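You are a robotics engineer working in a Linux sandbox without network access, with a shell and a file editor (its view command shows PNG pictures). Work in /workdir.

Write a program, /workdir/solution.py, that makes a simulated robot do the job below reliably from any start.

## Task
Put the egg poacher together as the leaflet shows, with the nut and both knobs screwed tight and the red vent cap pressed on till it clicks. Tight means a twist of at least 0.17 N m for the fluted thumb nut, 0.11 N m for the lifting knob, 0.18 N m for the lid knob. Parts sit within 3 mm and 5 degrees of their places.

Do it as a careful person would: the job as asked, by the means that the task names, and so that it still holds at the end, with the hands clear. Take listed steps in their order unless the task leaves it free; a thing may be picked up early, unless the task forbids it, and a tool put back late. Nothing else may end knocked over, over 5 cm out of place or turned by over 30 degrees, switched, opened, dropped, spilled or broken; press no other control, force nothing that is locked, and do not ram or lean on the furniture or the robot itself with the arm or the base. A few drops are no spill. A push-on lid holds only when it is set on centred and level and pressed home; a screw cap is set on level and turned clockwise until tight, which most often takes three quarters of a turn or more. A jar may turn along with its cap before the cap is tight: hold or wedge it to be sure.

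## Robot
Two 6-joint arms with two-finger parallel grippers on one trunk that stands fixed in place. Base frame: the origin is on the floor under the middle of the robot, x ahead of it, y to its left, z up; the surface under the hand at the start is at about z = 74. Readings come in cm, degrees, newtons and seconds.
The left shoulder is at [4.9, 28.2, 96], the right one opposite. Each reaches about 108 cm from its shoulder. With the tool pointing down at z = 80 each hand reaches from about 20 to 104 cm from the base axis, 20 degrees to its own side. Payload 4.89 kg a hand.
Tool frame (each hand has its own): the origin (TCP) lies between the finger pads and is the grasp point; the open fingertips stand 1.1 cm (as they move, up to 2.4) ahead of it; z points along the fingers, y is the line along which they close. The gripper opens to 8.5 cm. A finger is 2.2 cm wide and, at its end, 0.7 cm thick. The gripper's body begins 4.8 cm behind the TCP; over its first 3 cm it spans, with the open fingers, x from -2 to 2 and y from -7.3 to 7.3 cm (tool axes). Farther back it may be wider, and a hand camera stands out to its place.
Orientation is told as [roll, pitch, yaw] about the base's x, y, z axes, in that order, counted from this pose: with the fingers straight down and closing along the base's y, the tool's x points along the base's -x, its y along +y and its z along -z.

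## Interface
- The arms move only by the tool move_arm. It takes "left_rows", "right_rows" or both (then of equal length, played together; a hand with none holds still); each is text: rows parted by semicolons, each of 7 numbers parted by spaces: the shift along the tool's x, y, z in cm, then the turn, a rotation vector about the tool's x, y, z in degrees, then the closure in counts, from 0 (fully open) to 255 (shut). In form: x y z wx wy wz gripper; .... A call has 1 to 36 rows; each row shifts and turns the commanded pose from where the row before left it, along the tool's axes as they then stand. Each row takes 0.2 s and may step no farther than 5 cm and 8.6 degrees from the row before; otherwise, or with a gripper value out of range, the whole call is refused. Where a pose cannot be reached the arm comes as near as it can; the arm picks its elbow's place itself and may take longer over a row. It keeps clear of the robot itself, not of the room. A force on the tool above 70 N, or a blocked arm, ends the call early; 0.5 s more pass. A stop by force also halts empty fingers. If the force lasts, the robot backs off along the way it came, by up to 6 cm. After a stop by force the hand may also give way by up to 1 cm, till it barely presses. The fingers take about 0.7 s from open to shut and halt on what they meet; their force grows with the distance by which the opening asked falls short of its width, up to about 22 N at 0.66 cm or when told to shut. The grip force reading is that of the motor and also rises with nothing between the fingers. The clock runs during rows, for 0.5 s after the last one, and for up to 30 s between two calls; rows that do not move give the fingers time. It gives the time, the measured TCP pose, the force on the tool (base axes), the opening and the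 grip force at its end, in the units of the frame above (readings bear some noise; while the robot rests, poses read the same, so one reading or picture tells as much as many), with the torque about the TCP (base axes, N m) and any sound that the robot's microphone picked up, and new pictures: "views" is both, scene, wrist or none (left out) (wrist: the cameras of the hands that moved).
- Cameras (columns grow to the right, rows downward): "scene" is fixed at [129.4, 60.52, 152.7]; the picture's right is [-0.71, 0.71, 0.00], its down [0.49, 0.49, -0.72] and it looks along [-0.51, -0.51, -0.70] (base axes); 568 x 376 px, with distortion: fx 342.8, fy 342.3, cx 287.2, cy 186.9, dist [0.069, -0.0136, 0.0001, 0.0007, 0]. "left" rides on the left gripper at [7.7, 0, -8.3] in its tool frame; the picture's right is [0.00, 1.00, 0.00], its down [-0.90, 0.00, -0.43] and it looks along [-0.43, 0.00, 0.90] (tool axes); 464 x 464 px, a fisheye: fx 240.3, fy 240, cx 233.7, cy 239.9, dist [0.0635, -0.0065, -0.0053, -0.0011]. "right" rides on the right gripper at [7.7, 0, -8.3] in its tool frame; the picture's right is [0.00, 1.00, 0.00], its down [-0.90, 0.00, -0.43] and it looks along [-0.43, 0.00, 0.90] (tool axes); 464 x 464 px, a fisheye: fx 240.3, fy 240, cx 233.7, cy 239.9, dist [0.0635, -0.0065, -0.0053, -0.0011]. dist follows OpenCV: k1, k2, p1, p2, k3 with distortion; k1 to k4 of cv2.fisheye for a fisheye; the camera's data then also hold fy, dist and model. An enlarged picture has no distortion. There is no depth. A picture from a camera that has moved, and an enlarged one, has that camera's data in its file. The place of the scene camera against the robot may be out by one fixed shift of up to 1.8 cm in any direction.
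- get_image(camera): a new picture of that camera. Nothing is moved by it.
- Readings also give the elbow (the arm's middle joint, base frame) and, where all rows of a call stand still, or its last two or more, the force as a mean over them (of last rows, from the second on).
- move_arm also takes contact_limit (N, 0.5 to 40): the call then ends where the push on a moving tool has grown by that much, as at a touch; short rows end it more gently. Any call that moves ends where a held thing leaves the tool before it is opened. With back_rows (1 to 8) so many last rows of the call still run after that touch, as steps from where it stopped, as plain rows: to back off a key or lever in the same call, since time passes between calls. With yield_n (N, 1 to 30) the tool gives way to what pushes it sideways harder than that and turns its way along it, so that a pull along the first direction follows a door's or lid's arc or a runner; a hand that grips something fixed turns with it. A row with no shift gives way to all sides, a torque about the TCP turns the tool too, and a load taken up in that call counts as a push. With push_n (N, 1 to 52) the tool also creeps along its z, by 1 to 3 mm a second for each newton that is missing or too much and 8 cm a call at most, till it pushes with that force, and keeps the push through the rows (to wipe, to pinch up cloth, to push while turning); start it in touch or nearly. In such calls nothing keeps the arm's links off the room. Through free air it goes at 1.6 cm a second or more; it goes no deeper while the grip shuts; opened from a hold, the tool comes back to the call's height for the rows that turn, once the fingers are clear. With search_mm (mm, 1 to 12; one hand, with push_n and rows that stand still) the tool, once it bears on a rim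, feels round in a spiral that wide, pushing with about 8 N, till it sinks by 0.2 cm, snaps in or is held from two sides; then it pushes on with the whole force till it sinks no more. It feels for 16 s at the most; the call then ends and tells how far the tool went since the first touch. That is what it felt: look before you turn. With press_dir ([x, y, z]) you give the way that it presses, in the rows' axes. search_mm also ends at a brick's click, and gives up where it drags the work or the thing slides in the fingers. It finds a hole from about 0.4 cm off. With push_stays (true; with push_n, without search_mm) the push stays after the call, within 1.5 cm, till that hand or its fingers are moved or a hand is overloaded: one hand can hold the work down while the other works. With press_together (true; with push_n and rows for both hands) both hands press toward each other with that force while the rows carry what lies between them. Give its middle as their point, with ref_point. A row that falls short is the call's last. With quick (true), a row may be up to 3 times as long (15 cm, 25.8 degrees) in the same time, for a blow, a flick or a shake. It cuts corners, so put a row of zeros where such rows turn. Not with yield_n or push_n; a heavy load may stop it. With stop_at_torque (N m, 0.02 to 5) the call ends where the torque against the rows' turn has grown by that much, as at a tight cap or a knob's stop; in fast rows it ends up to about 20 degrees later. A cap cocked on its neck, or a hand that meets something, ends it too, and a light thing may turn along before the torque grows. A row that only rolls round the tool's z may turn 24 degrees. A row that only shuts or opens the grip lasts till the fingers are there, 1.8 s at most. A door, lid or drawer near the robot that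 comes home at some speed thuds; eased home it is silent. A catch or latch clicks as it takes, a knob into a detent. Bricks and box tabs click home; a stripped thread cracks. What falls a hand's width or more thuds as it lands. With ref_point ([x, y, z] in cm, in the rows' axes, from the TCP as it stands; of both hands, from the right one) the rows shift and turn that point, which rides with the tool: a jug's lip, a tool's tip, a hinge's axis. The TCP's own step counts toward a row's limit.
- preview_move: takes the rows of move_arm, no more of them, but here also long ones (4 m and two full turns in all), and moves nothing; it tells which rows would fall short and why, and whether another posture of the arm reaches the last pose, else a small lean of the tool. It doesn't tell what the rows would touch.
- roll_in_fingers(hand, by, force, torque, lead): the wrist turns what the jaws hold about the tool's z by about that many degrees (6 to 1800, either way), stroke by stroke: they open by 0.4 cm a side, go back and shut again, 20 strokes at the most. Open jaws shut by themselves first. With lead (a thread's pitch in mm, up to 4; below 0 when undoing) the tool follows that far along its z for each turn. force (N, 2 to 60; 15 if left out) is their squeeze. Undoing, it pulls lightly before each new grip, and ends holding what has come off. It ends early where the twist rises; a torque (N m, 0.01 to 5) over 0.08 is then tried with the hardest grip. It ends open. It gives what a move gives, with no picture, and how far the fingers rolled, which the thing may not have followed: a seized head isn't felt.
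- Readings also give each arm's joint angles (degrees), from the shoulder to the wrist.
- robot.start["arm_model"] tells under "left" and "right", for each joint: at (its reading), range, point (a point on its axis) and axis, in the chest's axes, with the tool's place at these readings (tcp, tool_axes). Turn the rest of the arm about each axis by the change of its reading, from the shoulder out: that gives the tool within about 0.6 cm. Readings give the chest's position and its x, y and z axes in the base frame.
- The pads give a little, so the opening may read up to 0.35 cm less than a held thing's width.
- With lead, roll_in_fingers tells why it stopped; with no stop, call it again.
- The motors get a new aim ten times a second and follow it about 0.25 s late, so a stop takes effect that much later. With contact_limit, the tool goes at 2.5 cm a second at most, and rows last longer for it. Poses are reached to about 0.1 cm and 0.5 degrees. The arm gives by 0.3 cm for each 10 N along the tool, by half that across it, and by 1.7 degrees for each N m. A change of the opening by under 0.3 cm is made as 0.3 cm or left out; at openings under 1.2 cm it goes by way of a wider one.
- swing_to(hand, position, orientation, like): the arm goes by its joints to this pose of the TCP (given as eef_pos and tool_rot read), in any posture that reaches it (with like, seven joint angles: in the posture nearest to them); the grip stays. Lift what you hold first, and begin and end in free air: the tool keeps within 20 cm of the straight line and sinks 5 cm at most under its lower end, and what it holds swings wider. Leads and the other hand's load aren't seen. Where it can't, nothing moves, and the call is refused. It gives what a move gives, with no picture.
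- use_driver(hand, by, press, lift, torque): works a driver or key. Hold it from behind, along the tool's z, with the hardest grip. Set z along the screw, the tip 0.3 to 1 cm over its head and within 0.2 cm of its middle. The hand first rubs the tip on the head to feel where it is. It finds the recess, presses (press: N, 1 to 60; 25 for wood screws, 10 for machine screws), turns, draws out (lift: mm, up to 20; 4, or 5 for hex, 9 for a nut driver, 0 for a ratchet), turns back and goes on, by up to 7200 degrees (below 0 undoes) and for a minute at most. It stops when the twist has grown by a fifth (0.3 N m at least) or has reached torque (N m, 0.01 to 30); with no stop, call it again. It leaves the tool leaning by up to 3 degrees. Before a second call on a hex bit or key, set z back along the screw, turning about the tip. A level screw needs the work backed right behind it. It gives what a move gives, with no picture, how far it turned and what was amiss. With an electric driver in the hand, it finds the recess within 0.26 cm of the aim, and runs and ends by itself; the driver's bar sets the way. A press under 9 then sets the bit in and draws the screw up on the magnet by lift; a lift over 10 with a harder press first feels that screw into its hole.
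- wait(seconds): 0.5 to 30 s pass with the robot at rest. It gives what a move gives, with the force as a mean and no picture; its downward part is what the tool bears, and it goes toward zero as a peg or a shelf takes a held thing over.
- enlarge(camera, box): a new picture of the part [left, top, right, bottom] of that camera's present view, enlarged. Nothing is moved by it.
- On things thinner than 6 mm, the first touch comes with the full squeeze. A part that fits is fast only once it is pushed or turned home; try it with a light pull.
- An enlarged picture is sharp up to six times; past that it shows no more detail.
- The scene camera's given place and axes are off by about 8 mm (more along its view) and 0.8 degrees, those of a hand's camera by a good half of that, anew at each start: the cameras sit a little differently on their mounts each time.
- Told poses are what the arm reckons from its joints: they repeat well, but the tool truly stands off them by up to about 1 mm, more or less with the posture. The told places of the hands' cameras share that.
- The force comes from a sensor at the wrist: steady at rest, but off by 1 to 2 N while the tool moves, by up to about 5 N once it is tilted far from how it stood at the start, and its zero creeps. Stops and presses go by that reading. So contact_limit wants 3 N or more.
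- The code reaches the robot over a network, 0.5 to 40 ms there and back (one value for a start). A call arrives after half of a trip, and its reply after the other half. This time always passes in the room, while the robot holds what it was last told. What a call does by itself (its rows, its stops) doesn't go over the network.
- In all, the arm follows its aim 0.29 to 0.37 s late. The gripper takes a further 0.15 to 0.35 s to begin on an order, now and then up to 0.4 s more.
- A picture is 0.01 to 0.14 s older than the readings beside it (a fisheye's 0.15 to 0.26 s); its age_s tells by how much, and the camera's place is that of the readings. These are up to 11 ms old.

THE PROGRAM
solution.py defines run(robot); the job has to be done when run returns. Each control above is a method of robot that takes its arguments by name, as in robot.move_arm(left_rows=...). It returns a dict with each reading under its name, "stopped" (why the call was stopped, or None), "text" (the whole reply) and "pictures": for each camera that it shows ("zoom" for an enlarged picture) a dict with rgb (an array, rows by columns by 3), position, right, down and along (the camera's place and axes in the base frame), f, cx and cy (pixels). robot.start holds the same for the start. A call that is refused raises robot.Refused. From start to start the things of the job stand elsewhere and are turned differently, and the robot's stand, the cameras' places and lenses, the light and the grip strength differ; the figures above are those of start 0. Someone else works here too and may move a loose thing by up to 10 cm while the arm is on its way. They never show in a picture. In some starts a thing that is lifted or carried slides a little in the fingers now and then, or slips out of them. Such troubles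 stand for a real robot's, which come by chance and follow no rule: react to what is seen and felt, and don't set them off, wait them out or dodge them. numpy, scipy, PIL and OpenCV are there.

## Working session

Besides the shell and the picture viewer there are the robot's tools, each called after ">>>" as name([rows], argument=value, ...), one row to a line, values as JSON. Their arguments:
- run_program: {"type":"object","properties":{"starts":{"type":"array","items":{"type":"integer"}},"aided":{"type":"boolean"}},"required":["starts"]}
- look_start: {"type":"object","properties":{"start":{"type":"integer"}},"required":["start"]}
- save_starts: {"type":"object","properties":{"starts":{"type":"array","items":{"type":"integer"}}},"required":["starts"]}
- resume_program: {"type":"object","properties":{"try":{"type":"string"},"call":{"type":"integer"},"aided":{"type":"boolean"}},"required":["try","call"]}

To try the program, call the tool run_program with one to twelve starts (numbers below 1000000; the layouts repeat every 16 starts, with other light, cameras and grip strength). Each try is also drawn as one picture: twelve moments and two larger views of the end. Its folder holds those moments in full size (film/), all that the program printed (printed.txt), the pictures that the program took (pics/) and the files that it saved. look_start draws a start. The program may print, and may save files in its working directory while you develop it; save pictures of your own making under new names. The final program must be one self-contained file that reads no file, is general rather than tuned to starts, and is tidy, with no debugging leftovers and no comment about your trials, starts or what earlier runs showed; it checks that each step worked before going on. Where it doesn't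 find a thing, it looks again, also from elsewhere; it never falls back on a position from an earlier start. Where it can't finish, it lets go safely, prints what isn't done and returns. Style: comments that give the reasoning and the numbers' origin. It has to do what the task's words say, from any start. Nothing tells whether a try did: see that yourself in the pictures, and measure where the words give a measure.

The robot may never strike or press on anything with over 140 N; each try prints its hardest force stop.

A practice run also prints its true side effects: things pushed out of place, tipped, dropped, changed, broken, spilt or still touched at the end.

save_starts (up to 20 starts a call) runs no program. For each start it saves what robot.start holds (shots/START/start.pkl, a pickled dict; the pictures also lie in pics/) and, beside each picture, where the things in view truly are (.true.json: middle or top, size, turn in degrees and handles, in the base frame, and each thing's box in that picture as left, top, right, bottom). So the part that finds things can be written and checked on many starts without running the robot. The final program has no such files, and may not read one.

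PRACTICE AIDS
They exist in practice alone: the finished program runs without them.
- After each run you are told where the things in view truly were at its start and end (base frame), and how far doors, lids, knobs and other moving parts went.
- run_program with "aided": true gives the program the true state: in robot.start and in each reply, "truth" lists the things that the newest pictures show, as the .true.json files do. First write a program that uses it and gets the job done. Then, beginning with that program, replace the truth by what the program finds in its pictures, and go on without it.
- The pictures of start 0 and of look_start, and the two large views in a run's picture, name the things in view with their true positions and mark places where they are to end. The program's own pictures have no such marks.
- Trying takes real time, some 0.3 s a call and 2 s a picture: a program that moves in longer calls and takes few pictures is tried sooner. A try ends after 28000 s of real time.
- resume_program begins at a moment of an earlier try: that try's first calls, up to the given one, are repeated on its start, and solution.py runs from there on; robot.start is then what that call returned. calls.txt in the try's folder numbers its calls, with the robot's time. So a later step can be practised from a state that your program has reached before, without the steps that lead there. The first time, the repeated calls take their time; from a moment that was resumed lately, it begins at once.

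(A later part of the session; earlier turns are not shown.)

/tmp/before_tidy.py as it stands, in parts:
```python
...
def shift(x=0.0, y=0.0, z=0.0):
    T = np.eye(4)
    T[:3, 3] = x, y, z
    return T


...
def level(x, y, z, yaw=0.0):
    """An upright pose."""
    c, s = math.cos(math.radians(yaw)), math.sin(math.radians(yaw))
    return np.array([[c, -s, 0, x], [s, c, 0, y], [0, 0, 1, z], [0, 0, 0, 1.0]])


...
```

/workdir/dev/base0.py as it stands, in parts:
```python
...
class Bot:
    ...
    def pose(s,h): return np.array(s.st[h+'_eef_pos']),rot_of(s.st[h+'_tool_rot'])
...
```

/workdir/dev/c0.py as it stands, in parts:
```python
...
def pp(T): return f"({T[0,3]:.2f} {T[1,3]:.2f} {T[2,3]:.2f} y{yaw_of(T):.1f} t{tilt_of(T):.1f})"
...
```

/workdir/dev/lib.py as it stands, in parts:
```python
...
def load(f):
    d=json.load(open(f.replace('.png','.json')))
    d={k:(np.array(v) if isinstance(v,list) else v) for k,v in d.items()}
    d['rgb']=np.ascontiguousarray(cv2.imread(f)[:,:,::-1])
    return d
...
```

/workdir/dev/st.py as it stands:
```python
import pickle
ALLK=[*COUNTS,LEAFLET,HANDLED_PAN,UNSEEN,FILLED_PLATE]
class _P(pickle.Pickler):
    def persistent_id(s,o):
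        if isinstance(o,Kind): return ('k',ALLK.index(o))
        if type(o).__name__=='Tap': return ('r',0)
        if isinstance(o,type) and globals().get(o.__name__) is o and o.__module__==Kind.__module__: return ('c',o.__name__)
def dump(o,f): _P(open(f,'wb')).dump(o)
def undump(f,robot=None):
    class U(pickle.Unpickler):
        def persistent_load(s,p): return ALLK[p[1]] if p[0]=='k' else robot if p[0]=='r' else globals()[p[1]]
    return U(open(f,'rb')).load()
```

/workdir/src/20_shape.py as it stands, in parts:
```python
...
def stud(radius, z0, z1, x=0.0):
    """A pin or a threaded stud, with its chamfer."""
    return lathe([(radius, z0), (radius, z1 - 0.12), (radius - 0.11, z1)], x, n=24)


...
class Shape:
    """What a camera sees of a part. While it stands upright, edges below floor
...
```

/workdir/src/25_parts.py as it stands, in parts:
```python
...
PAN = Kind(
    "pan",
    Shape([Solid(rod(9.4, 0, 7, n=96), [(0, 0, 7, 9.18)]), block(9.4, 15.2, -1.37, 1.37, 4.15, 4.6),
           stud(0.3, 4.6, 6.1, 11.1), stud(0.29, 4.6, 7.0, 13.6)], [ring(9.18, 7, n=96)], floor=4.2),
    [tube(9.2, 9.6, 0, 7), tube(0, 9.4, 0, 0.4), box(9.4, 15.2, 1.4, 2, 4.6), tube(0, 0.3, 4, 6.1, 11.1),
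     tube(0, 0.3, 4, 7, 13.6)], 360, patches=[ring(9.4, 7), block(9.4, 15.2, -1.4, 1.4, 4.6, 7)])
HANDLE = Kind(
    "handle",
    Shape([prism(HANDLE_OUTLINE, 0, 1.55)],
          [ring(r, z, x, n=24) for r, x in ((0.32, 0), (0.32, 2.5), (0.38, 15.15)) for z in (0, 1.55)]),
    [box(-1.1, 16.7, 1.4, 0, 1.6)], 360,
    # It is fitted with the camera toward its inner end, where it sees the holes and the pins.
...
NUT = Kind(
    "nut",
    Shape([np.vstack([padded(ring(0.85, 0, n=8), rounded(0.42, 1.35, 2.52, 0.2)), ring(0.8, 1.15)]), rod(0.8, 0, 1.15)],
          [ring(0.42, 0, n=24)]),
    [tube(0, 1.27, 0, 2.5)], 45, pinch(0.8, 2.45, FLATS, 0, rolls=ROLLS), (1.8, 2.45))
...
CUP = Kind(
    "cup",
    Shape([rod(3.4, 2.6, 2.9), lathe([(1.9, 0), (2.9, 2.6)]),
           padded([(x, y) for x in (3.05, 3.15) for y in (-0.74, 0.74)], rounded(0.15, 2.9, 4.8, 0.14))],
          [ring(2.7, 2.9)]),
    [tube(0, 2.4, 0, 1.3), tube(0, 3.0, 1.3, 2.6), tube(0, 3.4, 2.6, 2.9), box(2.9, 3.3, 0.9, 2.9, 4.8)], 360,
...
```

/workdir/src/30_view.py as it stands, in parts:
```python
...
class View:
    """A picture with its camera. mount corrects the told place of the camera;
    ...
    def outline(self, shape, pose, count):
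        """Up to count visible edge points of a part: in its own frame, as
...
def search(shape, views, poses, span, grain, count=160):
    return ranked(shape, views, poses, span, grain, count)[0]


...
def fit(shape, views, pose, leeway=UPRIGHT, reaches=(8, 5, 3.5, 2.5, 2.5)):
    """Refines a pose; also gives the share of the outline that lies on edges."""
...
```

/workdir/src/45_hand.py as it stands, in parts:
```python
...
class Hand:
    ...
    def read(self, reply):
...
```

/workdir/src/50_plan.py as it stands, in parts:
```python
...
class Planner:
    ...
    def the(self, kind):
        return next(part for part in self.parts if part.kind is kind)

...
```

View /workdir/pics/m.png

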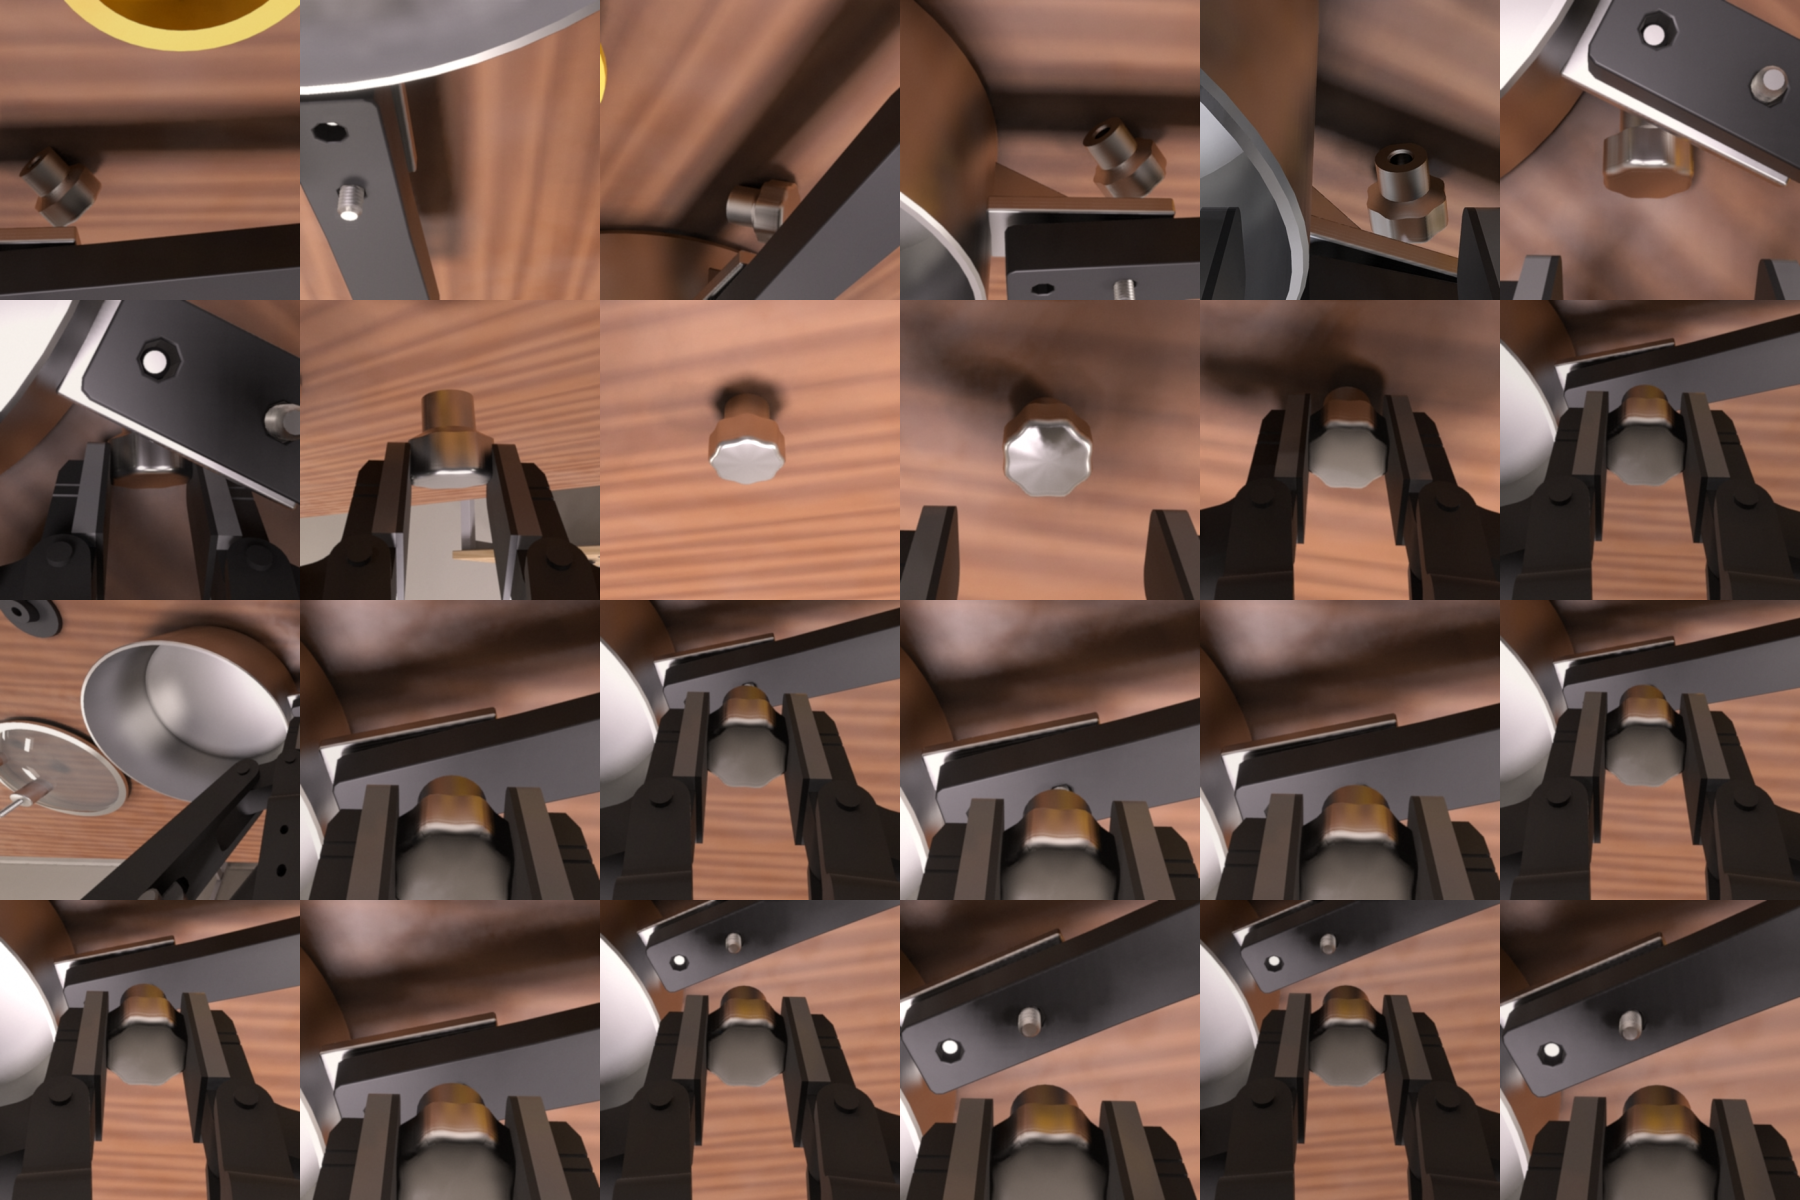

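```bash
cd /workdir; cat dev/c0.py dev/d1.py | head -60; ls runs/047_start113/*.pkl; grep "^SURVEY" runs/047_start113/log.txt | cut -c1-900; cat src/35*
```

```text
exec(open('/workdir/dev/lib.py').read())
exec(open('/workdir/dev/st.py').read())
import time
def pp(T): return f"({T[0,3]:.2f} {T[1,3]:.2f} {T[2,3]:.2f} y{yaw_of(T):.1f} t{tilt_of(T):.1f})"
def crop(v,shape,pose,size=440,r=2.6,dr=True):
    c=v.pixels(apply(pose,shape.middle));h=r/v.pixel_size(apply(pose,shape.middle));k=size/2/h
    M=np.array([[k,0,size/2-k*c[0]],[0,k,size/2-k*c[1]]])
    im=cv2.warpAffine(cv2.convertScaleAbs(np.ascontiguousarray(v.rgb[:,:,::-1]),alpha=1.2),M,(size,size),flags=cv2.INTER_CUBIC)
    if dr:
        for u in v.outline(shape,pose,500)[1]: cv2.circle(im,tuple(np.rint(M@[*u,1]).astype(int)),1,(0,255,0),-1)
    return im
def wides(name=None):
    for f in sorted(glob.glob('/workdir/runs/*/wide_*.pkl'),key=lambda f:(f.split('/')[-2],int(f.split('_')[-1][:-4]))):
        W,view,part,last,tr=undump(f)
        if name in (None,part.kind.name) and tr and tr[0][0][2]>70: yield f[14:],W,view,part,last,tr
exec(open('/workdir/dev/c0.py').read())
import re
def pics_of(run):
    files=sorted(glob.glob(run+'/pics/*.png'),key=lambda f:int(os.path.basename(f).split('_')[0]));files=[f for f in files if not os.path.basename(f).startswith('000')]
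    out={};k=0
    for l in open(run+'/log.txt'):
        if l.startswith('  #') and (' enlarge ' in l or ' get_image ' in l):
            out[int(l.split()[0][1:])]=files[k];k+=1
    return out
if __name__=='__main__':
    run='/workdir/runs/026_start37';F=pics_of(run)
    W=undump(run+'/state_517.pkl');h=W.hands[0];pan=W.the(PAN)
    print(pp(pan.pose))
    BOWL=Shape([PAN.shape.solids[0]],[ring(9.18,7,n=96)],floor=4.7)
    ims=[]
    for n in (510,511,519,520):
        v=View(load(F[n]),h.mount);print(n,F[n],v.lens['f'],1/v.pixel_size(pan.middle))
        for shape in (HANDLED_PAN.shape,BOWL):
          for dx in (-.3,0,.3,.6):
            p,s=fit(shape,[v],shift(dx)@pan.pose);print('  ',dx,pp(p),round(s,2))
        ims.append(crop(v,HANDLED_PAN.shape,pan.pose,600,20))
    cv2.imwrite('/workdir/pics/m.png',np.vstack([np.hstack(ims[:2]),np.hstack(ims[2:])]))
runs/047_start113/state_130.pkl
runs/047_start113/state_162.pkl
runs/047_start113/state_166.pkl
runs/047_start113/state_249.pkl
runs/047_start113/state_253.pkl
runs/047_start113/state_269.pkl
runs/047_start113/state_273.pkl
runs/047_start113/state_290.pkl
runs/047_start113/state_295.pkl
runs/047_start113/state_358.pkl
runs/047_start113/state_379.pkl
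runs/047_start113/state_395.pkl
runs/047_start113/state_400.pkl
runs/047_start113/state_416.pkl
runs/047_start113/state_421.pkl
runs/047_start113/state_437.pkl
runs/047_start113/state_442.pkl
runs/047_start113/state_458.pkl
runs/047_start113/state_477.pkl
runs/047_start113/state_495.pkl
runs/047_start113/state_497.pkl
runs/047_start113/state_514.pkl
runs/047_start113/state_517.pkl
runs/047_start113/state_569.pkl
runs/047_start113/state_584.pkl
runs/047_start113/state_625.pkl
SURVEY table 73.98 leaflet(50.00 2.60 73.98 y1.0 t0.0); handle(75.61 31.82 73.98 y-26.8 t0.0); plate(53.32 -34.34 73.98 y13.7 t0.0); vent cap(72.27 37.16 73.98 y0.5 t0.0); nut(88.28 13.00 73.98 y2.3 t0.0); lid knob(71.09 -45.18 73.98 y0.4 t0.0); cup(63.52 32.46 73.98 y-81.8 t0.0); lid(83.28 -25.27 73.98 y-139.1 t0.0); cup(66.15 19.50 73.98 y179.7 t0.0); finger guard(59.67 -16.07 73.98 y0.5 t0.0); lifting knob(82.53 40.16 73.98 y-22.5 t0.0); cup(52.06 52.37 73.98 y39.8 t0.0); cup(71.09 48.93 73.98 y-65.5 t0.0); trivet(42.56 35.73 73.98 y90.8 t0.0); pan(68.96 0.02 73.98 y89.8 t0.0) mounts [-0.54 -0.33 -0.08 0.89 -0.33 -0.74] [-0.19 -0.38 -0.23 -0.11 0.03 -0.39] (193s)
# ----------------------------------------------------------------------------
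# Finding parts: first by colour and size from above, then by their edges
# ----------------------------------------------------------------------------

# Redness and yellowness against those of the wooden table, as View.tones measures them.
HUES = {"table": (0, 0), "grey": (-0.31, -0.12), "yellow": (-0.12, 0.37), "blue": (-0.74, -0.45), "red": (0.82, -0.09)}
HUE_OF = {CUP: "yellow", LIFTING_KNOB: "blue", CAP: "red"}
CELL = 0.3               # cm; the side of a square of the map from above
GRAIN = 0.15             # the wood is up to this much lighter or darker than its mean, as a logarithm
WIDEST_LOOK = 48         # degrees from straight down; farther out the parts' sides hide their tops

Sighting = namedtuple("Sighting", "score kind pose")


def about_middle(kind, angle):
    """The turn of a part on the spot: about its axis, or the handle's middle."""
    x = kind.shape.middle[0] if kind is HANDLE else 0
    return level(x, 0, 0, angle) @ shift(-x)


@lru_cache(maxsize=None)
def stencils(kind):
    """A part's widest level from above: its height, and for each turn that
    matters the turn, the cells that the part covers and a band around them."""
    top = kind.shape.solids[0].corners[:, 2].max()
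    solids = [s for s in kind.shape.solids if abs(s.corners[:, 2].max() - top) < 0.1]
    half = math.ceil((kind.shape.radius + 2) / CELL)
    angles = {HANDLE: range(0, 180, 6), TRIVET: range(0, 120, 6), PLATE: range(0, 90, 10)}.get(kind, [0])
    result = []
    for angle in angles:
        pose = shift(-kind.shape.middle[0] * (kind is HANDLE)) @ about_middle(kind, angle)
        cover = np.zeros((2 * half + 1,) * 2, np.uint8)
        for solid in solids:
            corners = np.rint(apply(pose, solid.corners)[:, :2] / CELL * 0.97).astype(np.int32) + half
            cv2.fillConvexPoly(cover, cv2.convexHull(corners), 1)
        for x, y, _, radius in HOLE_DISCS * (kind is PLATE):
            middle = np.rint(apply(pose, (x, y, 0))[:2] / CELL).astype(int) + half
            cv2.circle(cover, middle, round(radius / CELL), 0, -1)
        away = cv2.distanceTransform(1 - cover, cv2.DIST_L2, 3) * CELL
        band = (away > 0.5) & (away < 1.4)
        result.append((pose, (cover / cover.sum()).astype(np.float32), (band / band.sum()).astype(np.float32)))
    return top, result


class HueMap:
    """A picture's colours, sorted into the known hues and redrawn from above.
    What the known parts cover is left out."""

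    def __init__(self, view, table, known=()):
        self.view, self.table = view, table
        self.free = np.ones(view.rgb.shape[:2], np.float32)
        for solid, pose in view.blinds + [(solid, part.pose) for part in known for solid in part.kind.shape.solids]:
            corners = view.pixels(apply(pose, solid.corners))
            if view.inside(corners).any():
                outline = cv2.convexHull(corners.astype(np.int32))
                cv2.fillConvexPoly(self.free, outline, 0)
                cv2.polylines(self.free, [outline], True, 0, 5 if known else 1)
        reach = (view.pose[2, 3] - table) * math.tan(math.radians(WIDEST_LOOK))
        self.xs, self.ys = (np.arange(c - reach, c + reach, CELL) for c in view.pose[:2, 3])
        tones, inside, free = self.redrawn(0)
        # The table is the reddest of the large things in view.
        colours = tones[inside & free, 1:]
        self.wood = np.median(colours[colours[:, 0] > np.percentile(colours[:, 0], 35)], 0)

    def redrawn(self, height):
        """For each cell of the level at this height: its tones, whether it is in the picture, and whether free."""
        x, y = np.meshgrid(self.xs, self.ys)
        uv = self.view.pixels(np.stack([x, y, np.full(x.shape, self.table + height)], -1))
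        return sample(self.view.tones, uv), self.view.inside(uv), sample(self.free, uv) > 0.9

    def patches(self, kind, height, fallen):
        """The cells that may show this part, and those that may lie around it."""
        tones, inside, free = self.redrawn(height)
        nearest = np.argmin([np.linalg.norm(tones[..., 1:] - self.wood - hue, axis=2) for hue in HUES.values()], 0)
        own, table = ((nearest == list(HUES).index(name)) & inside & free
                      for name in (HUE_OF.get(kind, "grey"), "table"))
        if not fallen:
            return own, table
        if kind in HUE_OF:
            return own, ~own
        if not kind.girth:
            return own, table | inside & ~free
        # Chrome mirrors the wood, and the table's gloss is grey too. But a small
        # part stands out from what is around it by more than the grain does.
        brightness = (40 * tones[..., 0]).astype(np.uint8)
        odd = np.clip(cv2.absdiff(brightness, cv2.medianBlur(brightness, 25)) / 40 / GRAIN - 1, 0, 1) * free
        return odd * inside, (1 - odd) * inside

    def sightings(self, kind, count, fallen=False):
        """The likeliest places of a part: its own hue with table all round it.
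        A fallen one may also lie beside other parts or, if it is coloured, on them."""
        height, turns = stencils(kind)
        own, around = np.float32(self.patches(kind, height, fallen))
        scores = np.array([cv2.filter2D(own, -1, cover, borderType=cv2.BORDER_CONSTANT)
                           * cv2.filter2D(around, -1, band, borderType=cv2.BORDER_CONSTANT)
                           for _, cover, band in turns])
        best, found = scores.max(0), []
        for _ in range(count):
            row, col = np.unravel_index(best.argmax(), best.shape)
            pose = shift(self.xs[col], self.ys[row], self.table) @ turns[scores[:, row, col].argmax()][0]
            found.append(Sighting(float(best[row, col]), kind, pose))
            cv2.circle(best, (int(col), int(row)), round(max(1.5 * kind.shape.radius, 3) / CELL), 0, -1)
        return found


def locate(kind, views, pose, span, sweep=0.0, leeway=UPRIGHT):
    """Fits a part that lies within span cm and sweep degrees of pose."""
    shape, leeway = kind.shape, leeway if kind.period or tilt_of(pose) > 45 else leeway[:, :-1]
    grain = max(span / 14, shape.radius / 45)
    # Long or three-armed things meet no edge until their turn is nearly right.
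    turns = np.arange(-12, 13, 3) if sweep and kind in (HANDLE, TRIVET, PLATE, HANDLED_PAN, FILLED_PLATE) else [0]
    found = search(shape, views, [pose @ about_middle(kind, a) for a in turns], span, grain)
    # Where little of the part shows, the search may be misled by what stands around it.
    searched, kept = fit(shape, views, found, leeway), fit(shape, views, pose, leeway)
    pose, share = searched if searched[1] > kept[1] + 0.03 else kept
    if grain > 0.15:         # so coarse a search may have laid one edge of a rim on the other
        finer = fit(shape, views, search(shape, views, [pose], 0.45, 0.05), leeway, (3, 2.5))
        pose, share = finer if finer[1] > share else (pose, share)
    if not (sweep > 12 and kind.period):
        return pose, share
    if kind is HANDLE:      # only its holes tell its two ends apart
        turned = [pose @ about_middle(kind, 180)] * (sweep >= 180)
    else:
        half = min(sweep, kind.period / 2)
        sectors = np.array_split(np.linspace(-half, half, math.ceil(half) + 1), math.ceil(half / 20))
        fine = shape.radius / 70
        turned = [search(kind.marks, views, [pose @ turn(z=a) for a in sector], fine, fine, 80) for sector in sectors]
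    fits = [(pose, share)] + [fit(shape, views, p, leeway) for p in turned]
    return max(fits, key=lambda result: result[1] + agreement(kind.marks, views, result[0]))


def identify(kind, view, pose):
    """Fits a sighting in a picture whose camera may be uncalibrated."""
    pose = search(kind.shape, [view], near_and_far(view, pose), 1.5, max(0.1, kind.shape.radius / 45), 80)
    return locate(kind, [view], pose, 0.8, 180, ANY_HEIGHT)


def attitudes(kind):
    """The turns about its middle in which a part may land. A wide one falls flat or onto something,
    the handle also on its side; a small one may lie any way up, and its spin hardly shows."""
    tilts = range(0, 181, 30) if kind.girth else (0, 15, 30, 45)
    spins = [0] if kind.girth or kind is LID else range(0, min(kind.period, 180), 6)
    turns = [kind.shape.about_middle(z=spin) @ kind.shape.about_middle(x=90) for spin in spins if kind is HANDLE]
    for tilt, spin in itertools.product(tilts, spins):
        for way in np.linspace(0, 2 * np.pi, max(1, round(16 * math.sin(math.radians(tilt)))), endpoint=False):
            tipped = kind.shape.about_middle(tilt * math.cos(way), tilt * math.sin(way))
            turns.append(tipped @ kind.shape.about_middle(z=spin))
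    return turns


def coarse_grain(kind):
    return float(np.clip(kind.shape.radius / 8, 0.15, 0.5))


def guesses(kind, views, middle, span, floor):
    """The attitudes and places near middle that best match the pictures; upright and the handle's
    side are always among them. floor is the level on which the part rests, or None if not known."""
    poses = [shift(*middle - kind.shape.middle) @ attitude for attitude in attitudes(kind)]
    if floor is not None:
        poses = [kind.shape.resting(pose, floor) for pose in poses]
    found = ranked(kind.whole, views, poses, span, coarse_grain(kind), 80)
    steady = [next(pose for pose in found if abs(tilt_of(pose) - tilt) < 1) for tilt in [0] + [90] * (kind is HANDLE)]
    return found[:6 if kind.girth else 3] + steady


def settled(kind, views, poses, floor):
    """Fits of a wide part that lies flat on a known floor, from those of poses that do. Held
    to the level, it can't tilt away to meet the wrong edges."""
    flat = [pose for pose in poses if abs(wrap(tilt_of(pose), 90)) < 1 and floor is not None and not kind.girth]
    return [locate(kind, views, kind.shape.resting(pose, floor), 1.0, 180, on_the_level(pose)) for pose in flat]


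def climb(kind, views, pose, far=0.0):
    """Fits a part in any attitude: finds its distance from the first camera to within
    far cm, and then follows the edges uphill in ever smaller steps of height and turn."""
    shape, grain = kind.whole, coarse_grain(kind)
    poses = near_and_far(views[0], pose, np.arange(-far, far + 0.1, 2 * grain))
    pose = search(shape, views, poses, 2 * grain, grain, 80)
    for step in np.maximum(grain * np.array([1, 1, 0.7, 0.7, 0.5, 0.3, 0.2]), 0.06):
        turns = np.vstack([np.eye(3), -np.eye(3)]) * math.degrees(1.5 * step / shape.radius)
        poses = [raised(pose, z) for z in (0, step, -step)] + [pose @ shape.about_middle(*t) for t in turns]
        pose = search(shape, views, poses, 2 * step, step, 80)
    return fit(shape, views, pose, ANY_POSE)


def find_leaflet(views, table):
    """The leaflet stands between the arms and faces away from the robot."""
    poses = [level(x, y, table, yaw) for x in range(30, 85, 12) for y in range(-24, 37, 12) for yaw in (-6, 0, 6)]
    pose = search(LEAFLET.shape, views, poses, 9, 1.0, 60)
    return search(LEAFLET.shape, views, [pose @ turn(z=a) for a in range(-6, 7)], 2, 0.4)
```

```bash
cd /workdir; cat src/30*
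```

```text
# ----------------------------------------------------------------------------
# Pictures, and fitting a shape's edges to them
# ----------------------------------------------------------------------------

def sample(image, uv):
    """The image's values at these pixels; uv is rows x columns x 2."""
    return cv2.remap(image, uv.astype(np.float32), None, cv2.INTER_LINEAR, borderMode=cv2.BORDER_REPLICATE)


# An edge counts fully from this step in tone over two pixels; grain stays under half of it.
EDGE = 0.12


def edge_field(tones, blur):
    """Each pixel's edge as a vector at twice the angle of its normal, so that
    it does not matter which side is the brighter. It is 1 long on the crest
    of any clear edge, however strong, and falls off beside it."""
    tones = cv2.GaussianBlur(tones, (0, 0), blur)
    du, dv = (cv2.Sobel(tones, -1, k, 1 - k, scale=blur / 8) for k in (1, 0))
    field = cv2.merge([(du * du - dv * dv).sum(2), 2 * (du * dv).sum(2)])
    power = np.hypot(field[..., 0], field[..., 1]) + 1e-9
    crest = cv2.dilate(power, np.ones((2 * math.ceil(1.5 * blur) + 1,) * 2, np.uint8))
    return field * (np.tanh(crest * (2 / EDGE) ** 2) / np.sqrt(power * crest))[..., None]


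def doubled(normals):
    u, v = normals.T
    return np.c_[u * u - v * v, 2 * u * v]


class View:
    """A picture with its camera. mount corrects the told place of the camera;
    blinds are (solid, pose) pairs that stand in front of it."""

    def __init__(self, picture, mount=np.eye(4), blinds=()):
        self.lens = {k: v for k, v in picture.items() if k != "rgb"}
        self.rgb = picture["rgb"]
        self.told = shift(*picture["position"])
        u, _, vt = np.linalg.svd(np.c_[picture["right"], picture["down"], picture["along"]])
        self.told[:3, :3] = u @ vt
        self.pose = self.told @ mount
        self.blinds = list(blinds)

    def pixels(self, points, pose=None):
        x, y, z = np.moveaxis(apply(inv(self.pose if pose is None else pose), points), -1, 0)
        lens = self.lens
        k = lens.get("dist")
        if lens.get("model") == "fisheye":
            r = np.hypot(x, y) + 1e-9
            angle = np.minimum(np.arctan2(r, z), 1.4)
            scale = angle * np.polyval([*k[::-1], 1], angle ** 2) / r
            a, b = x * scale, y * scale
        else:
            a, b = x / np.maximum(z, 1e-3), y / np.maximum(z, 1e-3)
            if k is not None:
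                r2 = np.minimum(a * a + b * b, 2.0)
                scale = np.polyval([k[4], k[1], k[0], 1], r2)
                a, b = (a * scale + 2 * k[2] * a * b + k[3] * (r2 + 2 * a * a),
                        b * scale + 2 * k[3] * a * b + k[2] * (r2 + 2 * b * b))
        return np.stack([lens["cx"] + lens["f"] * a, lens["cy"] + lens.get("fy", lens["f"]) * b], -1)

    def inside(self, uv, border=4):
        h, w = self.rgb.shape[:2]
        ok = (uv.min(-1) > border) & (uv[..., 0] < w - 1 - border) & (uv[..., 1] < h - 1 - border)
        if self.lens.get("model") == "fisheye":      # its corners are black
            ok &= np.hypot(uv[..., 0] - self.lens["cx"], uv[..., 1] - self.lens["cy"]) < 0.55 * w
        return ok

    def unhidden(self, points):
        seen = np.ones(len(points), bool)
        for solid, pose in self.blinds:
            back = inv(pose)
            seen[seen] = ~solid.hides(apply(back, points[seen]), apply(back, self.pose[:3, 3]), 0.12)
        return seen

    def pixel_size(self, point):
        return np.linalg.norm(point - self.pose[:3, 3]) / self.lens["f"]

    @cached_property
    def tones(self):
        """Brightness, redness and yellowness as logarithms, so that neither
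        exposure nor colour cast changes an edge's strength. The two colours
        count more, because wood grain and shadows are mostly brightness."""
        r, g, b = cv2.split(np.log(cv2.GaussianBlur(self.rgb.astype(np.float32), (0, 0), 0.7) + 25))
        return cv2.merge([(r + g + b) / 3, 1.5 * (r - g), 1.0 * (g - b)])

    def outline(self, shape, pose, count):
        """Up to count visible edge points of a part: in its own frame, as
        pixels, and the normals there."""
        eye = apply(inv(pose), self.pose[:3, 3])
        size = self.pixel_size(apply(pose, shape.middle))
        points, along = shape.edge_points(eye, min(2 * size, shape.radius / 12))
        shown = (points[:, 2] > shape.floor) | (tilt_of(pose) > 45)
        keep = np.nonzero(shown & self.inside(self.pixels(apply(pose, points))))[0]
        keep = keep[::len(keep) // (3 * count) + 1]
        keep = keep[shape.unhidden(points[keep], eye)]
        keep = keep[self.unhidden(apply(pose, points[keep]))]
        keep = keep[::len(keep) // count + 1]
        points, along = points[keep], along[keep]
        uv = self.pixels(apply(pose, points))
        way = self.pixels(apply(pose, points + 0.01 * along)) - uv
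        length = np.linalg.norm(way, axis=1)
        seen = length > 0.003 / size      # not seen end-on
        return points[seen], uv[seen], way[seen, ::-1] * [1, -1] / length[seen, None]

    def edges_near(self, uv, normals, reach):
        """Per point: how far along its normal the best edge lies, and its strength."""
        steps = np.arange(-reach - 1.5, reach + 1.6, 0.5)
        line = uv[:, None] + steps[None, :, None] * normals[:, None]
        beside = normals[:, None, ::-1] * [1, -1]
        tones = sum(sample(self.tones, line + k * beside) for k in (-2, -1, 0, 1, 2)) / 5
        step = np.linalg.norm(tones[:, 4:] - tones[:, :-4], axis=2)
        mid, before, after = step[:, 1:-1], step[:, :-2], step[:, 2:]
        at = steps[3:-3]
        merit = np.sqrt(mid) * np.exp(-0.5 * (at / (0.7 * reach)) ** 2) * ((mid >= before) & (mid > after))
        i, k = np.arange(len(uv)), merit.argmax(1)
        a, b, c = before[i, k], mid[i, k], after[i, k]
        offset = at[k] + 0.25 * np.clip((a - c) / np.minimum(a - 2 * b + c, -1e-6), -1, 1)
        return offset, b * (merit[i, k] > 0)


# The ways in which a pose may stray when a part is fitted: each column is a
# shift and turn in the part's frame, one sigma long. The last is about its axis.
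UPRIGHT = np.diag([2, 2, 0, 0, 0, 10.0])
ANY_HEIGHT = np.diag([2, 2, 1, 0, 0, 10.0])
ANY_POSE = np.diag([0.5, 0.5, 0.5, 2.5, 2.5, 5])
# Until the nut holds it, the handle droops by 3 degrees over the bracket's end.
DROOPING = np.c_[[0, 0, 0.2, 0, 3, 0], UPRIGHT]


def on_the_level(pose):
    """UPRIGHT for a part in any attitude: it slides and turns on the level plane."""
    return np.kron(np.eye(2), pose[:3, :3].T) @ UPRIGHT


def ranked(shape, views, poses, span, grain, count=160, plane=np.eye(2, 3)):
    """Slides each pose by up to span cm over a plane, in steps of grain, to
    where its outline best meets the pictures' edges. The best come first."""
    axis = np.arange(-math.ceil(span / grain), math.ceil(span / grain) + 1) * grain
    moves = np.array([(a, b) for a in axis for b in axis if math.hypot(a, b) <= span + grain / 2]) @ plane
    scores = np.zeros((len(poses), len(moves)))
    for view in views:
        field = edge_field(view.tones, max(1.0, 0.7 * grain / view.pixel_size(apply(poses[0], shape.middle))))
        for k, pose in enumerate(poses):
            points, _, normals = view.outline(shape, pose, count)
            if len(points):
                moved = view.pixels(apply(pose, points)[None] + moves[:, None])
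                met = np.maximum((sample(field, moved) * doubled(normals)).sum(2), 0) - 0.1
                scores[k] += (met * view.inside(moved)).sum(1) / max(len(points), count / 2)
    return [shift(*moves[scores[k].argmax()]) @ poses[k] for k in np.argsort(-scores.max(1), kind="stable")]


def search(shape, views, poses, span, grain, count=160):
    return ranked(shape, views, poses, span, grain, count)[0]


def edge_terms(shape, view, pose, reach, count=500):
    """One picture's share in a fit: how far each edge lies from the outline
    (pixels), its weight, and how that changes with the part's and with the
    camera's pose."""
    points, uv, normals = view.outline(shape, pose, count)
    if len(points) < 8:
        return np.zeros(0), np.zeros(0), np.zeros((0, 6)), np.zeros((0, 6))
    offset, strength = view.edges_near(uv, normals, reach)
    placed, probes = apply(pose, points), [nudge(d) for d in np.eye(6) * 0.01]
    by_part = [((view.pixels(apply(pose @ d, points)) - uv) * normals).sum(1) / 0.01 for d in probes]
    by_camera = [((view.pixels(placed, view.pose @ d) - uv) * normals).sum(1) / 0.01 for d in probes]
    return offset, np.clip(2 * strength / EDGE - 0.6, 0, 1), np.array(by_part).T, np.array(by_camera).T


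def robust_step(offset, weight, slopes, reach, strayed):
    """A Gauss-Newton step, in sigmas, that ignores stray edges and keeps near the prior."""
    step = np.zeros(len(strayed))
    for share in (0.8, 0.5, 0.3, 0.25, 0.25):
        # Neighbouring points share their errors, so each counts as 1.5 px uncertain.
        w = weight / (1 + ((offset - slopes @ step) / (share * reach)) ** 2) ** 2 / 1.5 ** 2
        step = np.linalg.solve(slopes.T @ (slopes * w[:, None]) + np.eye(len(step)), slopes.T @ (w * offset) - strayed)
    return step


def fit(shape, views, pose, leeway=UPRIGHT, reaches=(8, 5, 3.5, 2.5, 2.5)):
    """Refines a pose; also gives the share of the outline that lies on edges."""
    first, strayed = pose, np.zeros(leeway.shape[1])
    for reach in reaches:
        offset, weight, slopes, _ = map(np.concatenate, zip(*(edge_terms(shape, v, pose, reach) for v in views)))
        if len(offset) < 20:
            return first, 0.0
        # The shape's own errors do not average out: a picture is worth some 40 points.
        step = robust_step(offset, weight * min(1, 40 * len(views) / len(offset)), slopes @ leeway, reach, strayed)
        pose, strayed = pose @ nudge(leeway @ step), strayed + step
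    return pose, float(np.mean(weight * (abs(offset - slopes @ leeway @ step) < 1.3)))


def agreement(shape, views, pose):
    """The share of the outline that lies on edges, with the pose as it is."""
    return fit(shape, views, pose, 0 * UPRIGHT, [2.5])[1]


def evidence(shape, views, pose):
    """The length of outline that lies on edges, less the length that doesn't, and
    their share: of two poses that both fit, this prefers the one that explains more.
    The bore counts threefold, since it alone tells a part's foot from its top."""
    met, weights = [np.zeros(1)], [np.ones(1)]
    for view in views:
        # Views from different postures disagree by up to a millimetre.
        points, uv, normals = view.outline(shape, fit(shape, [view], pose, np.eye(6, 3) * 0.1, (5, 3))[0], 9999)
        if len(points):
            offset, strength = view.edges_near(uv, normals, 2.5)
            met.append(np.clip(2 * strength / EDGE - 0.6, 0, 1) * (abs(offset) < 1.5))
            weights.append(1 + 2 * (np.hypot(points[:, 0], points[:, 1]) < 0.6))
    met, weights = np.concatenate(met), np.concatenate(weights)
    return float(weights @ (2 * met - 1)), float(met.mean())


def near_and_far(view, pose, distances=(0, -0.8, 0.8, -1.6, 1.6, -2.4, 2.4)):
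    """The pose moved along the line of sight; if not told, by as much as a
    camera may be out along its view before it is calibrated."""
    way = pose[:3, 3] - view.pose[:3, 3]
    return [shift(*(way * far / np.linalg.norm(way))) @ pose for far in distances]


def fit_mount(shape, views, pose):
    """Finds the camera's error on its mount from several views of one part
    that stood still. Gives the mount, the part's pose and the share on edges."""
    # The stated errors of a hand camera, which are larger along its view.
    sigma = np.r_[ANY_HEIGHT.diagonal(), 0.5, 0.5, 1.5, 0.6, 0.6, 0.6]
    # Each view is first fitted alone, since the error moves it by many pixels.
    own = [fit(shape, [v], search(shape, [v], near_and_far(v, pose), 2.0, 0.1), ANY_POSE) for v in views]
    seen = [inv(v.pose) @ p for v, (p, _) in zip(views, own)]
    mount, strayed = np.eye(4), np.zeros(12)
    for _ in range(4):
        rows = []
        for view, local in zip(views, seen):
            mounted = copy.copy(view)
            mounted.pose = view.told @ mount
            points, uv, normals = view.outline(shape, view.pose @ local, 200)
            now = mounted.pixels(apply(pose, points))
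            moved = [mounted.pixels(apply(pose @ nudge(d), points)) for d in np.eye(6) * 0.01]
            moved += [mounted.pixels(apply(pose, points), mounted.pose @ nudge(d)) for d in np.eye(6) * 0.01]
            slopes = np.array([((m - now) * normals).sum(1) / 0.01 for m in moved]).T
            rows.append((((uv - now) * normals).sum(1), slopes))
        offset, slopes = map(np.concatenate, zip(*rows))
        step = robust_step(offset, np.ones(len(offset)), slopes * sigma, 200, strayed)
        pose, mount, strayed = pose @ nudge((step * sigma)[:6]), mount @ nudge((step * sigma)[6:]), strayed + step
    for reach in (7, 5, 4, 3):
        for view in views:
            view.pose = view.told @ mount
        offset, weight, a, b = map(np.concatenate, zip(*(edge_terms(shape, v, pose, reach) for v in views)))
        step = robust_step(offset, weight, np.c_[a, b] * sigma, reach, strayed)
        pose, mount, strayed = pose @ nudge((step * sigma)[:6]), mount @ nudge((step * sigma)[6:]), strayed + step
    for view in views:
        view.pose = view.told @ mount
    return mount, pose, float(np.mean(weight * (abs(offset) < 1.5)))
```

```bash
cd /workdir; grep -h "^STUD" runs/0[2-4]*/log.txt | wc -l;  grep "^STUD \[0. 0.\]" runs/0[2-4]*/log.txt; grep -n "^STEP" runs/047_start113/log.txt | head -3; cat > dev/e1.py <<'E'
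exec(open('/workdir/dev/c0.py').read())
W=undump('/workdir/runs/047_start113/state_166.pkl');h=W.hands[0];pan=W.the(PAN)
print(pp(pan.pose),[ (p.kind.name,pp(p.pose)) for p in W.parts if p.kind in (CUP,HANDLE,NUT)])
P='/workdir/runs/046_start113/pics/%d_zoom.png'
true=level(69.8,4.8,pan.pose[2,3],103)@shift(-2.8)
print('true',pp(true),pp(true@shift(13.6)))
ims=[]
for n in (2357,2358,2359,2624,2625,2626,2700,2701,2702):
    v=View(load(P%n),h.mount)
    c=v.pose[:3,3]+v.pose[:3,2]*(80.4-v.pose[2,3])/v.pose[2,2]
    print(n,c.round(2))
    im=np.ascontiguousarray(v.rgb[:,:,::-1])
    for u in v.outline(PAN.shape,true,900)[1]: cv2.circle(im,tuple(np.rint(u).astype(int)),1,(0,255,0),-1)
    ims.append(cv2.resize(im,(400,400)))
cv2.imwrite('/workdir/pics/m.png',np.vstack([np.hstack(ims[k:k+3]) for k in (0,3,6)]))
E
python3 dev/e1.py
```

```text
190
169:STEP 0 handle call 130 t 195.3
230:STEP 1 nut call 166 t 273.4
338:STEP 2 trivet call 253 t 447.5
(68.82 0.24 73.98 y89.0 t0.0) [('handle', '(68.96 11.09 78.58 y89.6 t0.0)'), ('nut', '(88.28 13.00 73.98 y2.3 t0.0)'), ('cup', '(63.52 32.46 73.98 y-81.8 t0.0)'), ('cup', '(57.71 22.10 73.98 y-148.1 t0.0)'), ('cup', '(52.06 52.37 73.98 y39.8 t0.0)'), ('cup', '(71.09 48.93 73.98 y-65.5 t0.0)')]
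true (70.43 2.07 73.98 y103.0 t0.0) (67.37 15.32 73.98 y103.0 t0.0)
2357 [63.97 14.35 80.4 ]
2358 [63.97 14.35 80.4 ]
2359 [63.97 14.35 80.4 ]
2624 [66.72 15.13 80.4 ]
2625 [66.72 15.13 80.4 ]
2626 [66.73 15.13 80.4 ]
2700 [66.66 15.46 80.4 ]
2701 [66.66 15.47 80.4 ]
2702 [66.66 15.47 80.4 ]
```

View /workdir/pics/m.png

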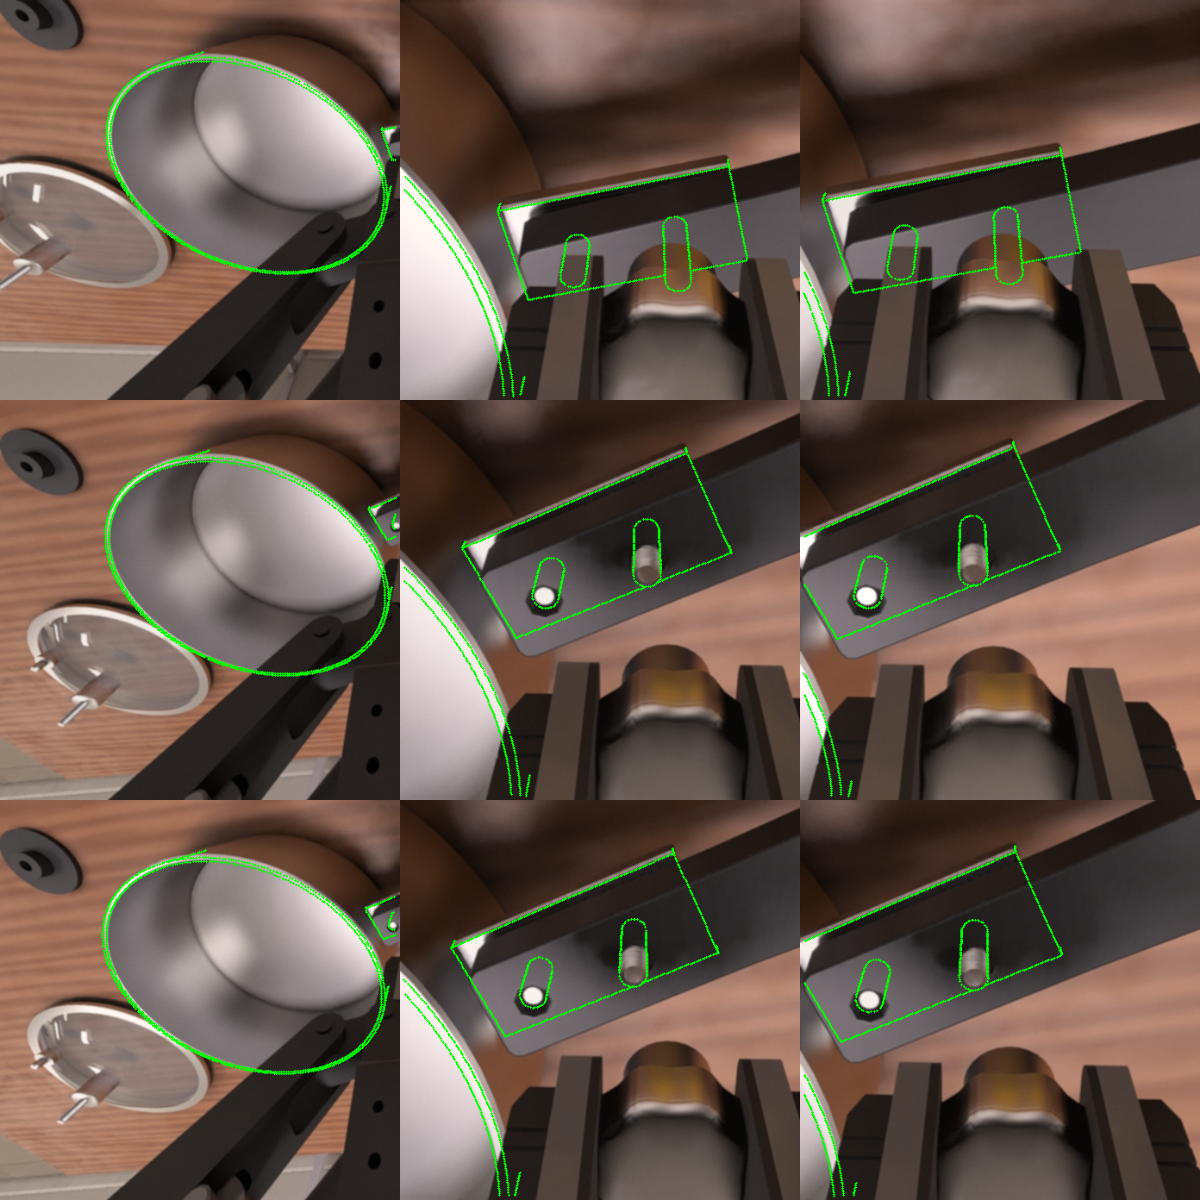

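```bash
cd /workdir; ls runs/046_start113/pics | grep png | awk -F_ '$1>=2588 && $1<=2610' | sort -n | tr '\n' ' '; cat > dev/e2.py <<'E'
exec(open('/workdir/dev/c0.py').read())
W=undump('/workdir/runs/047_start113/state_166.pkl');h=W.hands[0];pan=W.the(PAN)
P='/workdir/runs/046_start113/pics/%d_zoom.png'
true=level(69.8,4.8,pan.pose[2,3],103)@shift(-2.8)
seat=true@shift(13.6,0,6.2)
shape = Shape([stud(0.3, 0, 0.8)], floor=-1)
for n in (2626,2702,2359,2368):
    v=View(load(P%n),h.mount)
    for d in [(0,0),(0.3,0),(0.6,0),(0.8,0),(1.0,0),(1.5,0),(-0.6,0),(0,0.6),(0,-0.6),(2,-1)]:
        s=shift(*d)@seat;out=[]
        for span in (0.45,1.0):
            f,sh=fit(shape,[v],search(shape,[v],[s],span,0.03),np.eye(6,2)*0.1,(3,2.5))
            out.append(f'{(f-seat)[:2,3].round(2)} {sh:.2f}')
        print(n,d,*out)
E
python3 dev/e2.py
```

```text
2588_zoom.png 2595_left.png 2596_zoom.png 2597_zoom.png 2598_zoom.png 2600_left.png 2601_zoom.png 2602_zoom.png 2603_zoom.png 2604_zoom.png 2605_zoom.png 2606_zoom.png 2607_zoom.png 2609_zoom.png 2626 (0, 0) [-0.07  0.02] 0.74 [-0.07  0.02] 0.74
2626 (0.3, 0) [-0.07  0.02] 0.74 [-0.07  0.02] 0.74
2626 (0.6, 0) [ 0.14 -0.05] 0.28 [-0.07  0.02] 0.74
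2626 (0.8, 0) [0.43 0.  ] 0.14 [-0.07  0.02] 0.74
2626 (1.0, 0) [ 0.55 -0.  ] 0.13 [-0.06 -0.01] 0.61
2626 (1.5, 0) [1.49 0.09] 0.18 [2.21 0.35] 0.14
2626 (-0.6, 0) [-0.09  0.02] 0.61 [-0.07  0.02] 0.74
2626 (0, 0.6) [0.03 0.61] 0.26 [-0.07  0.02] 0.74
2626 (0, -0.6) [-0.18 -0.6 ] 0.28 [-0.07  0.02] 0.74
2626 (2, -1) [ 2.39 -1.26] 0.39 [ 2.42 -1.27] 0.40
2702 (0, 0) [-0.09  0.04] 0.59 [-0.09  0.04] 0.59
2702 (0.3, 0) [-0.09  0.04] 0.59 [-0.09  0.04] 0.59
2702 (0.6, 0) [ 0.13 -0.04] 0.26 [-0.09  0.04] 0.59
2702 (0.8, 0) [ 0.43 -0.01] 0.16 [-0.09  0.04] 0.59
2702 (1.0, 0) [1.47 0.1 ] 0.15 [-0.05  0.02] 0.78
2702 (1.5, 0) [1.45 0.32] 0.14 [ 2.5  -0.08] 0.23
2702 (-0.6, 0) [-0.1   0.04] 0.61 [-0.09  0.04] 0.59
2702 (0, 0.6) [-0.03  0.63] 0.26 [-0.09  0.04] 0.59
2702 (0, -0.6) [-0.24 -0.57] 0.24 [-0.09  0.04] 0.59
2702 (2, -1) [ 2.39 -0.9 ] 0.37 [ 3.   -1.03] 0.64
2359 (0, 0) [-0.    0.43] 0.28 [ 0.42 -0.73] 0.35
2359 (0.3, 0) [0.4  0.48] 0.40 [ 0.42 -0.73] 0.35
2359 (0.6, 0) [0.41 0.45] 0.17 [ 0.42 -0.73] 0.35
2359 (0.8, 0) [0.41 0.25] 0.21 [ 0.42 -0.73] 0.35
2359 (1.0, 0) [0.68 0.28] 0.15 [ 0.42 -0.73] 0.35
2359 (1.5, 0) [1.46 0.46] 0.16 [0.92 0.75] 0.35
2359 (-0.6, 0) [-0.19  0.15] 0.13 [0.24 0.58] 0.23
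2359 (0, 0.6) [0.41 0.48] 0.42 [0.49 1.1 ] 0.51
2359 (0, -0.6) [ 0.42 -0.73] 0.35 [-0.14 -1.39] 0.49
2359 (2, -1) [ 2.4  -1.22] 0.23 [ 1.15 -1.45] 0.49
2368 (0, 0) [-0.14  0.09] 0.27 [ 0.71 -0.7 ] 0.41
2368 (0.3, 0) [-0.15  0.09] 0.27 [ 0.71 -0.7 ] 0.41
2368 (0.6, 0) [0.7  0.38] 0.23 [ 0.71 -0.7 ] 0.41
2368 (0.8, 0) [0.69 0.38] 0.23 [ 0.71 -0.7 ] 0.41
2368 (1.0, 0) [0.71 0.32] 0.20 [ 0.71 -0.7 ] 0.42
2368 (1.5, 0) [ 1.72 -0.4 ] 0.13 [1.33 0.83] 0.36
2368 (-0.6, 0) [-0.15  0.09] 0.27 [0.29 0.49] 0.28
2368 (0, 0.6) [0.41 0.61] 0.19 [0.03 1.15] 0.40
2368 (0, -0.6) [ 0.37 -0.69] 0.25 [ 0.13 -1.36] 0.46
2368 (2, -1) [ 1.9  -1.46] 0.39 [ 1.43 -1.42] 0.44
```

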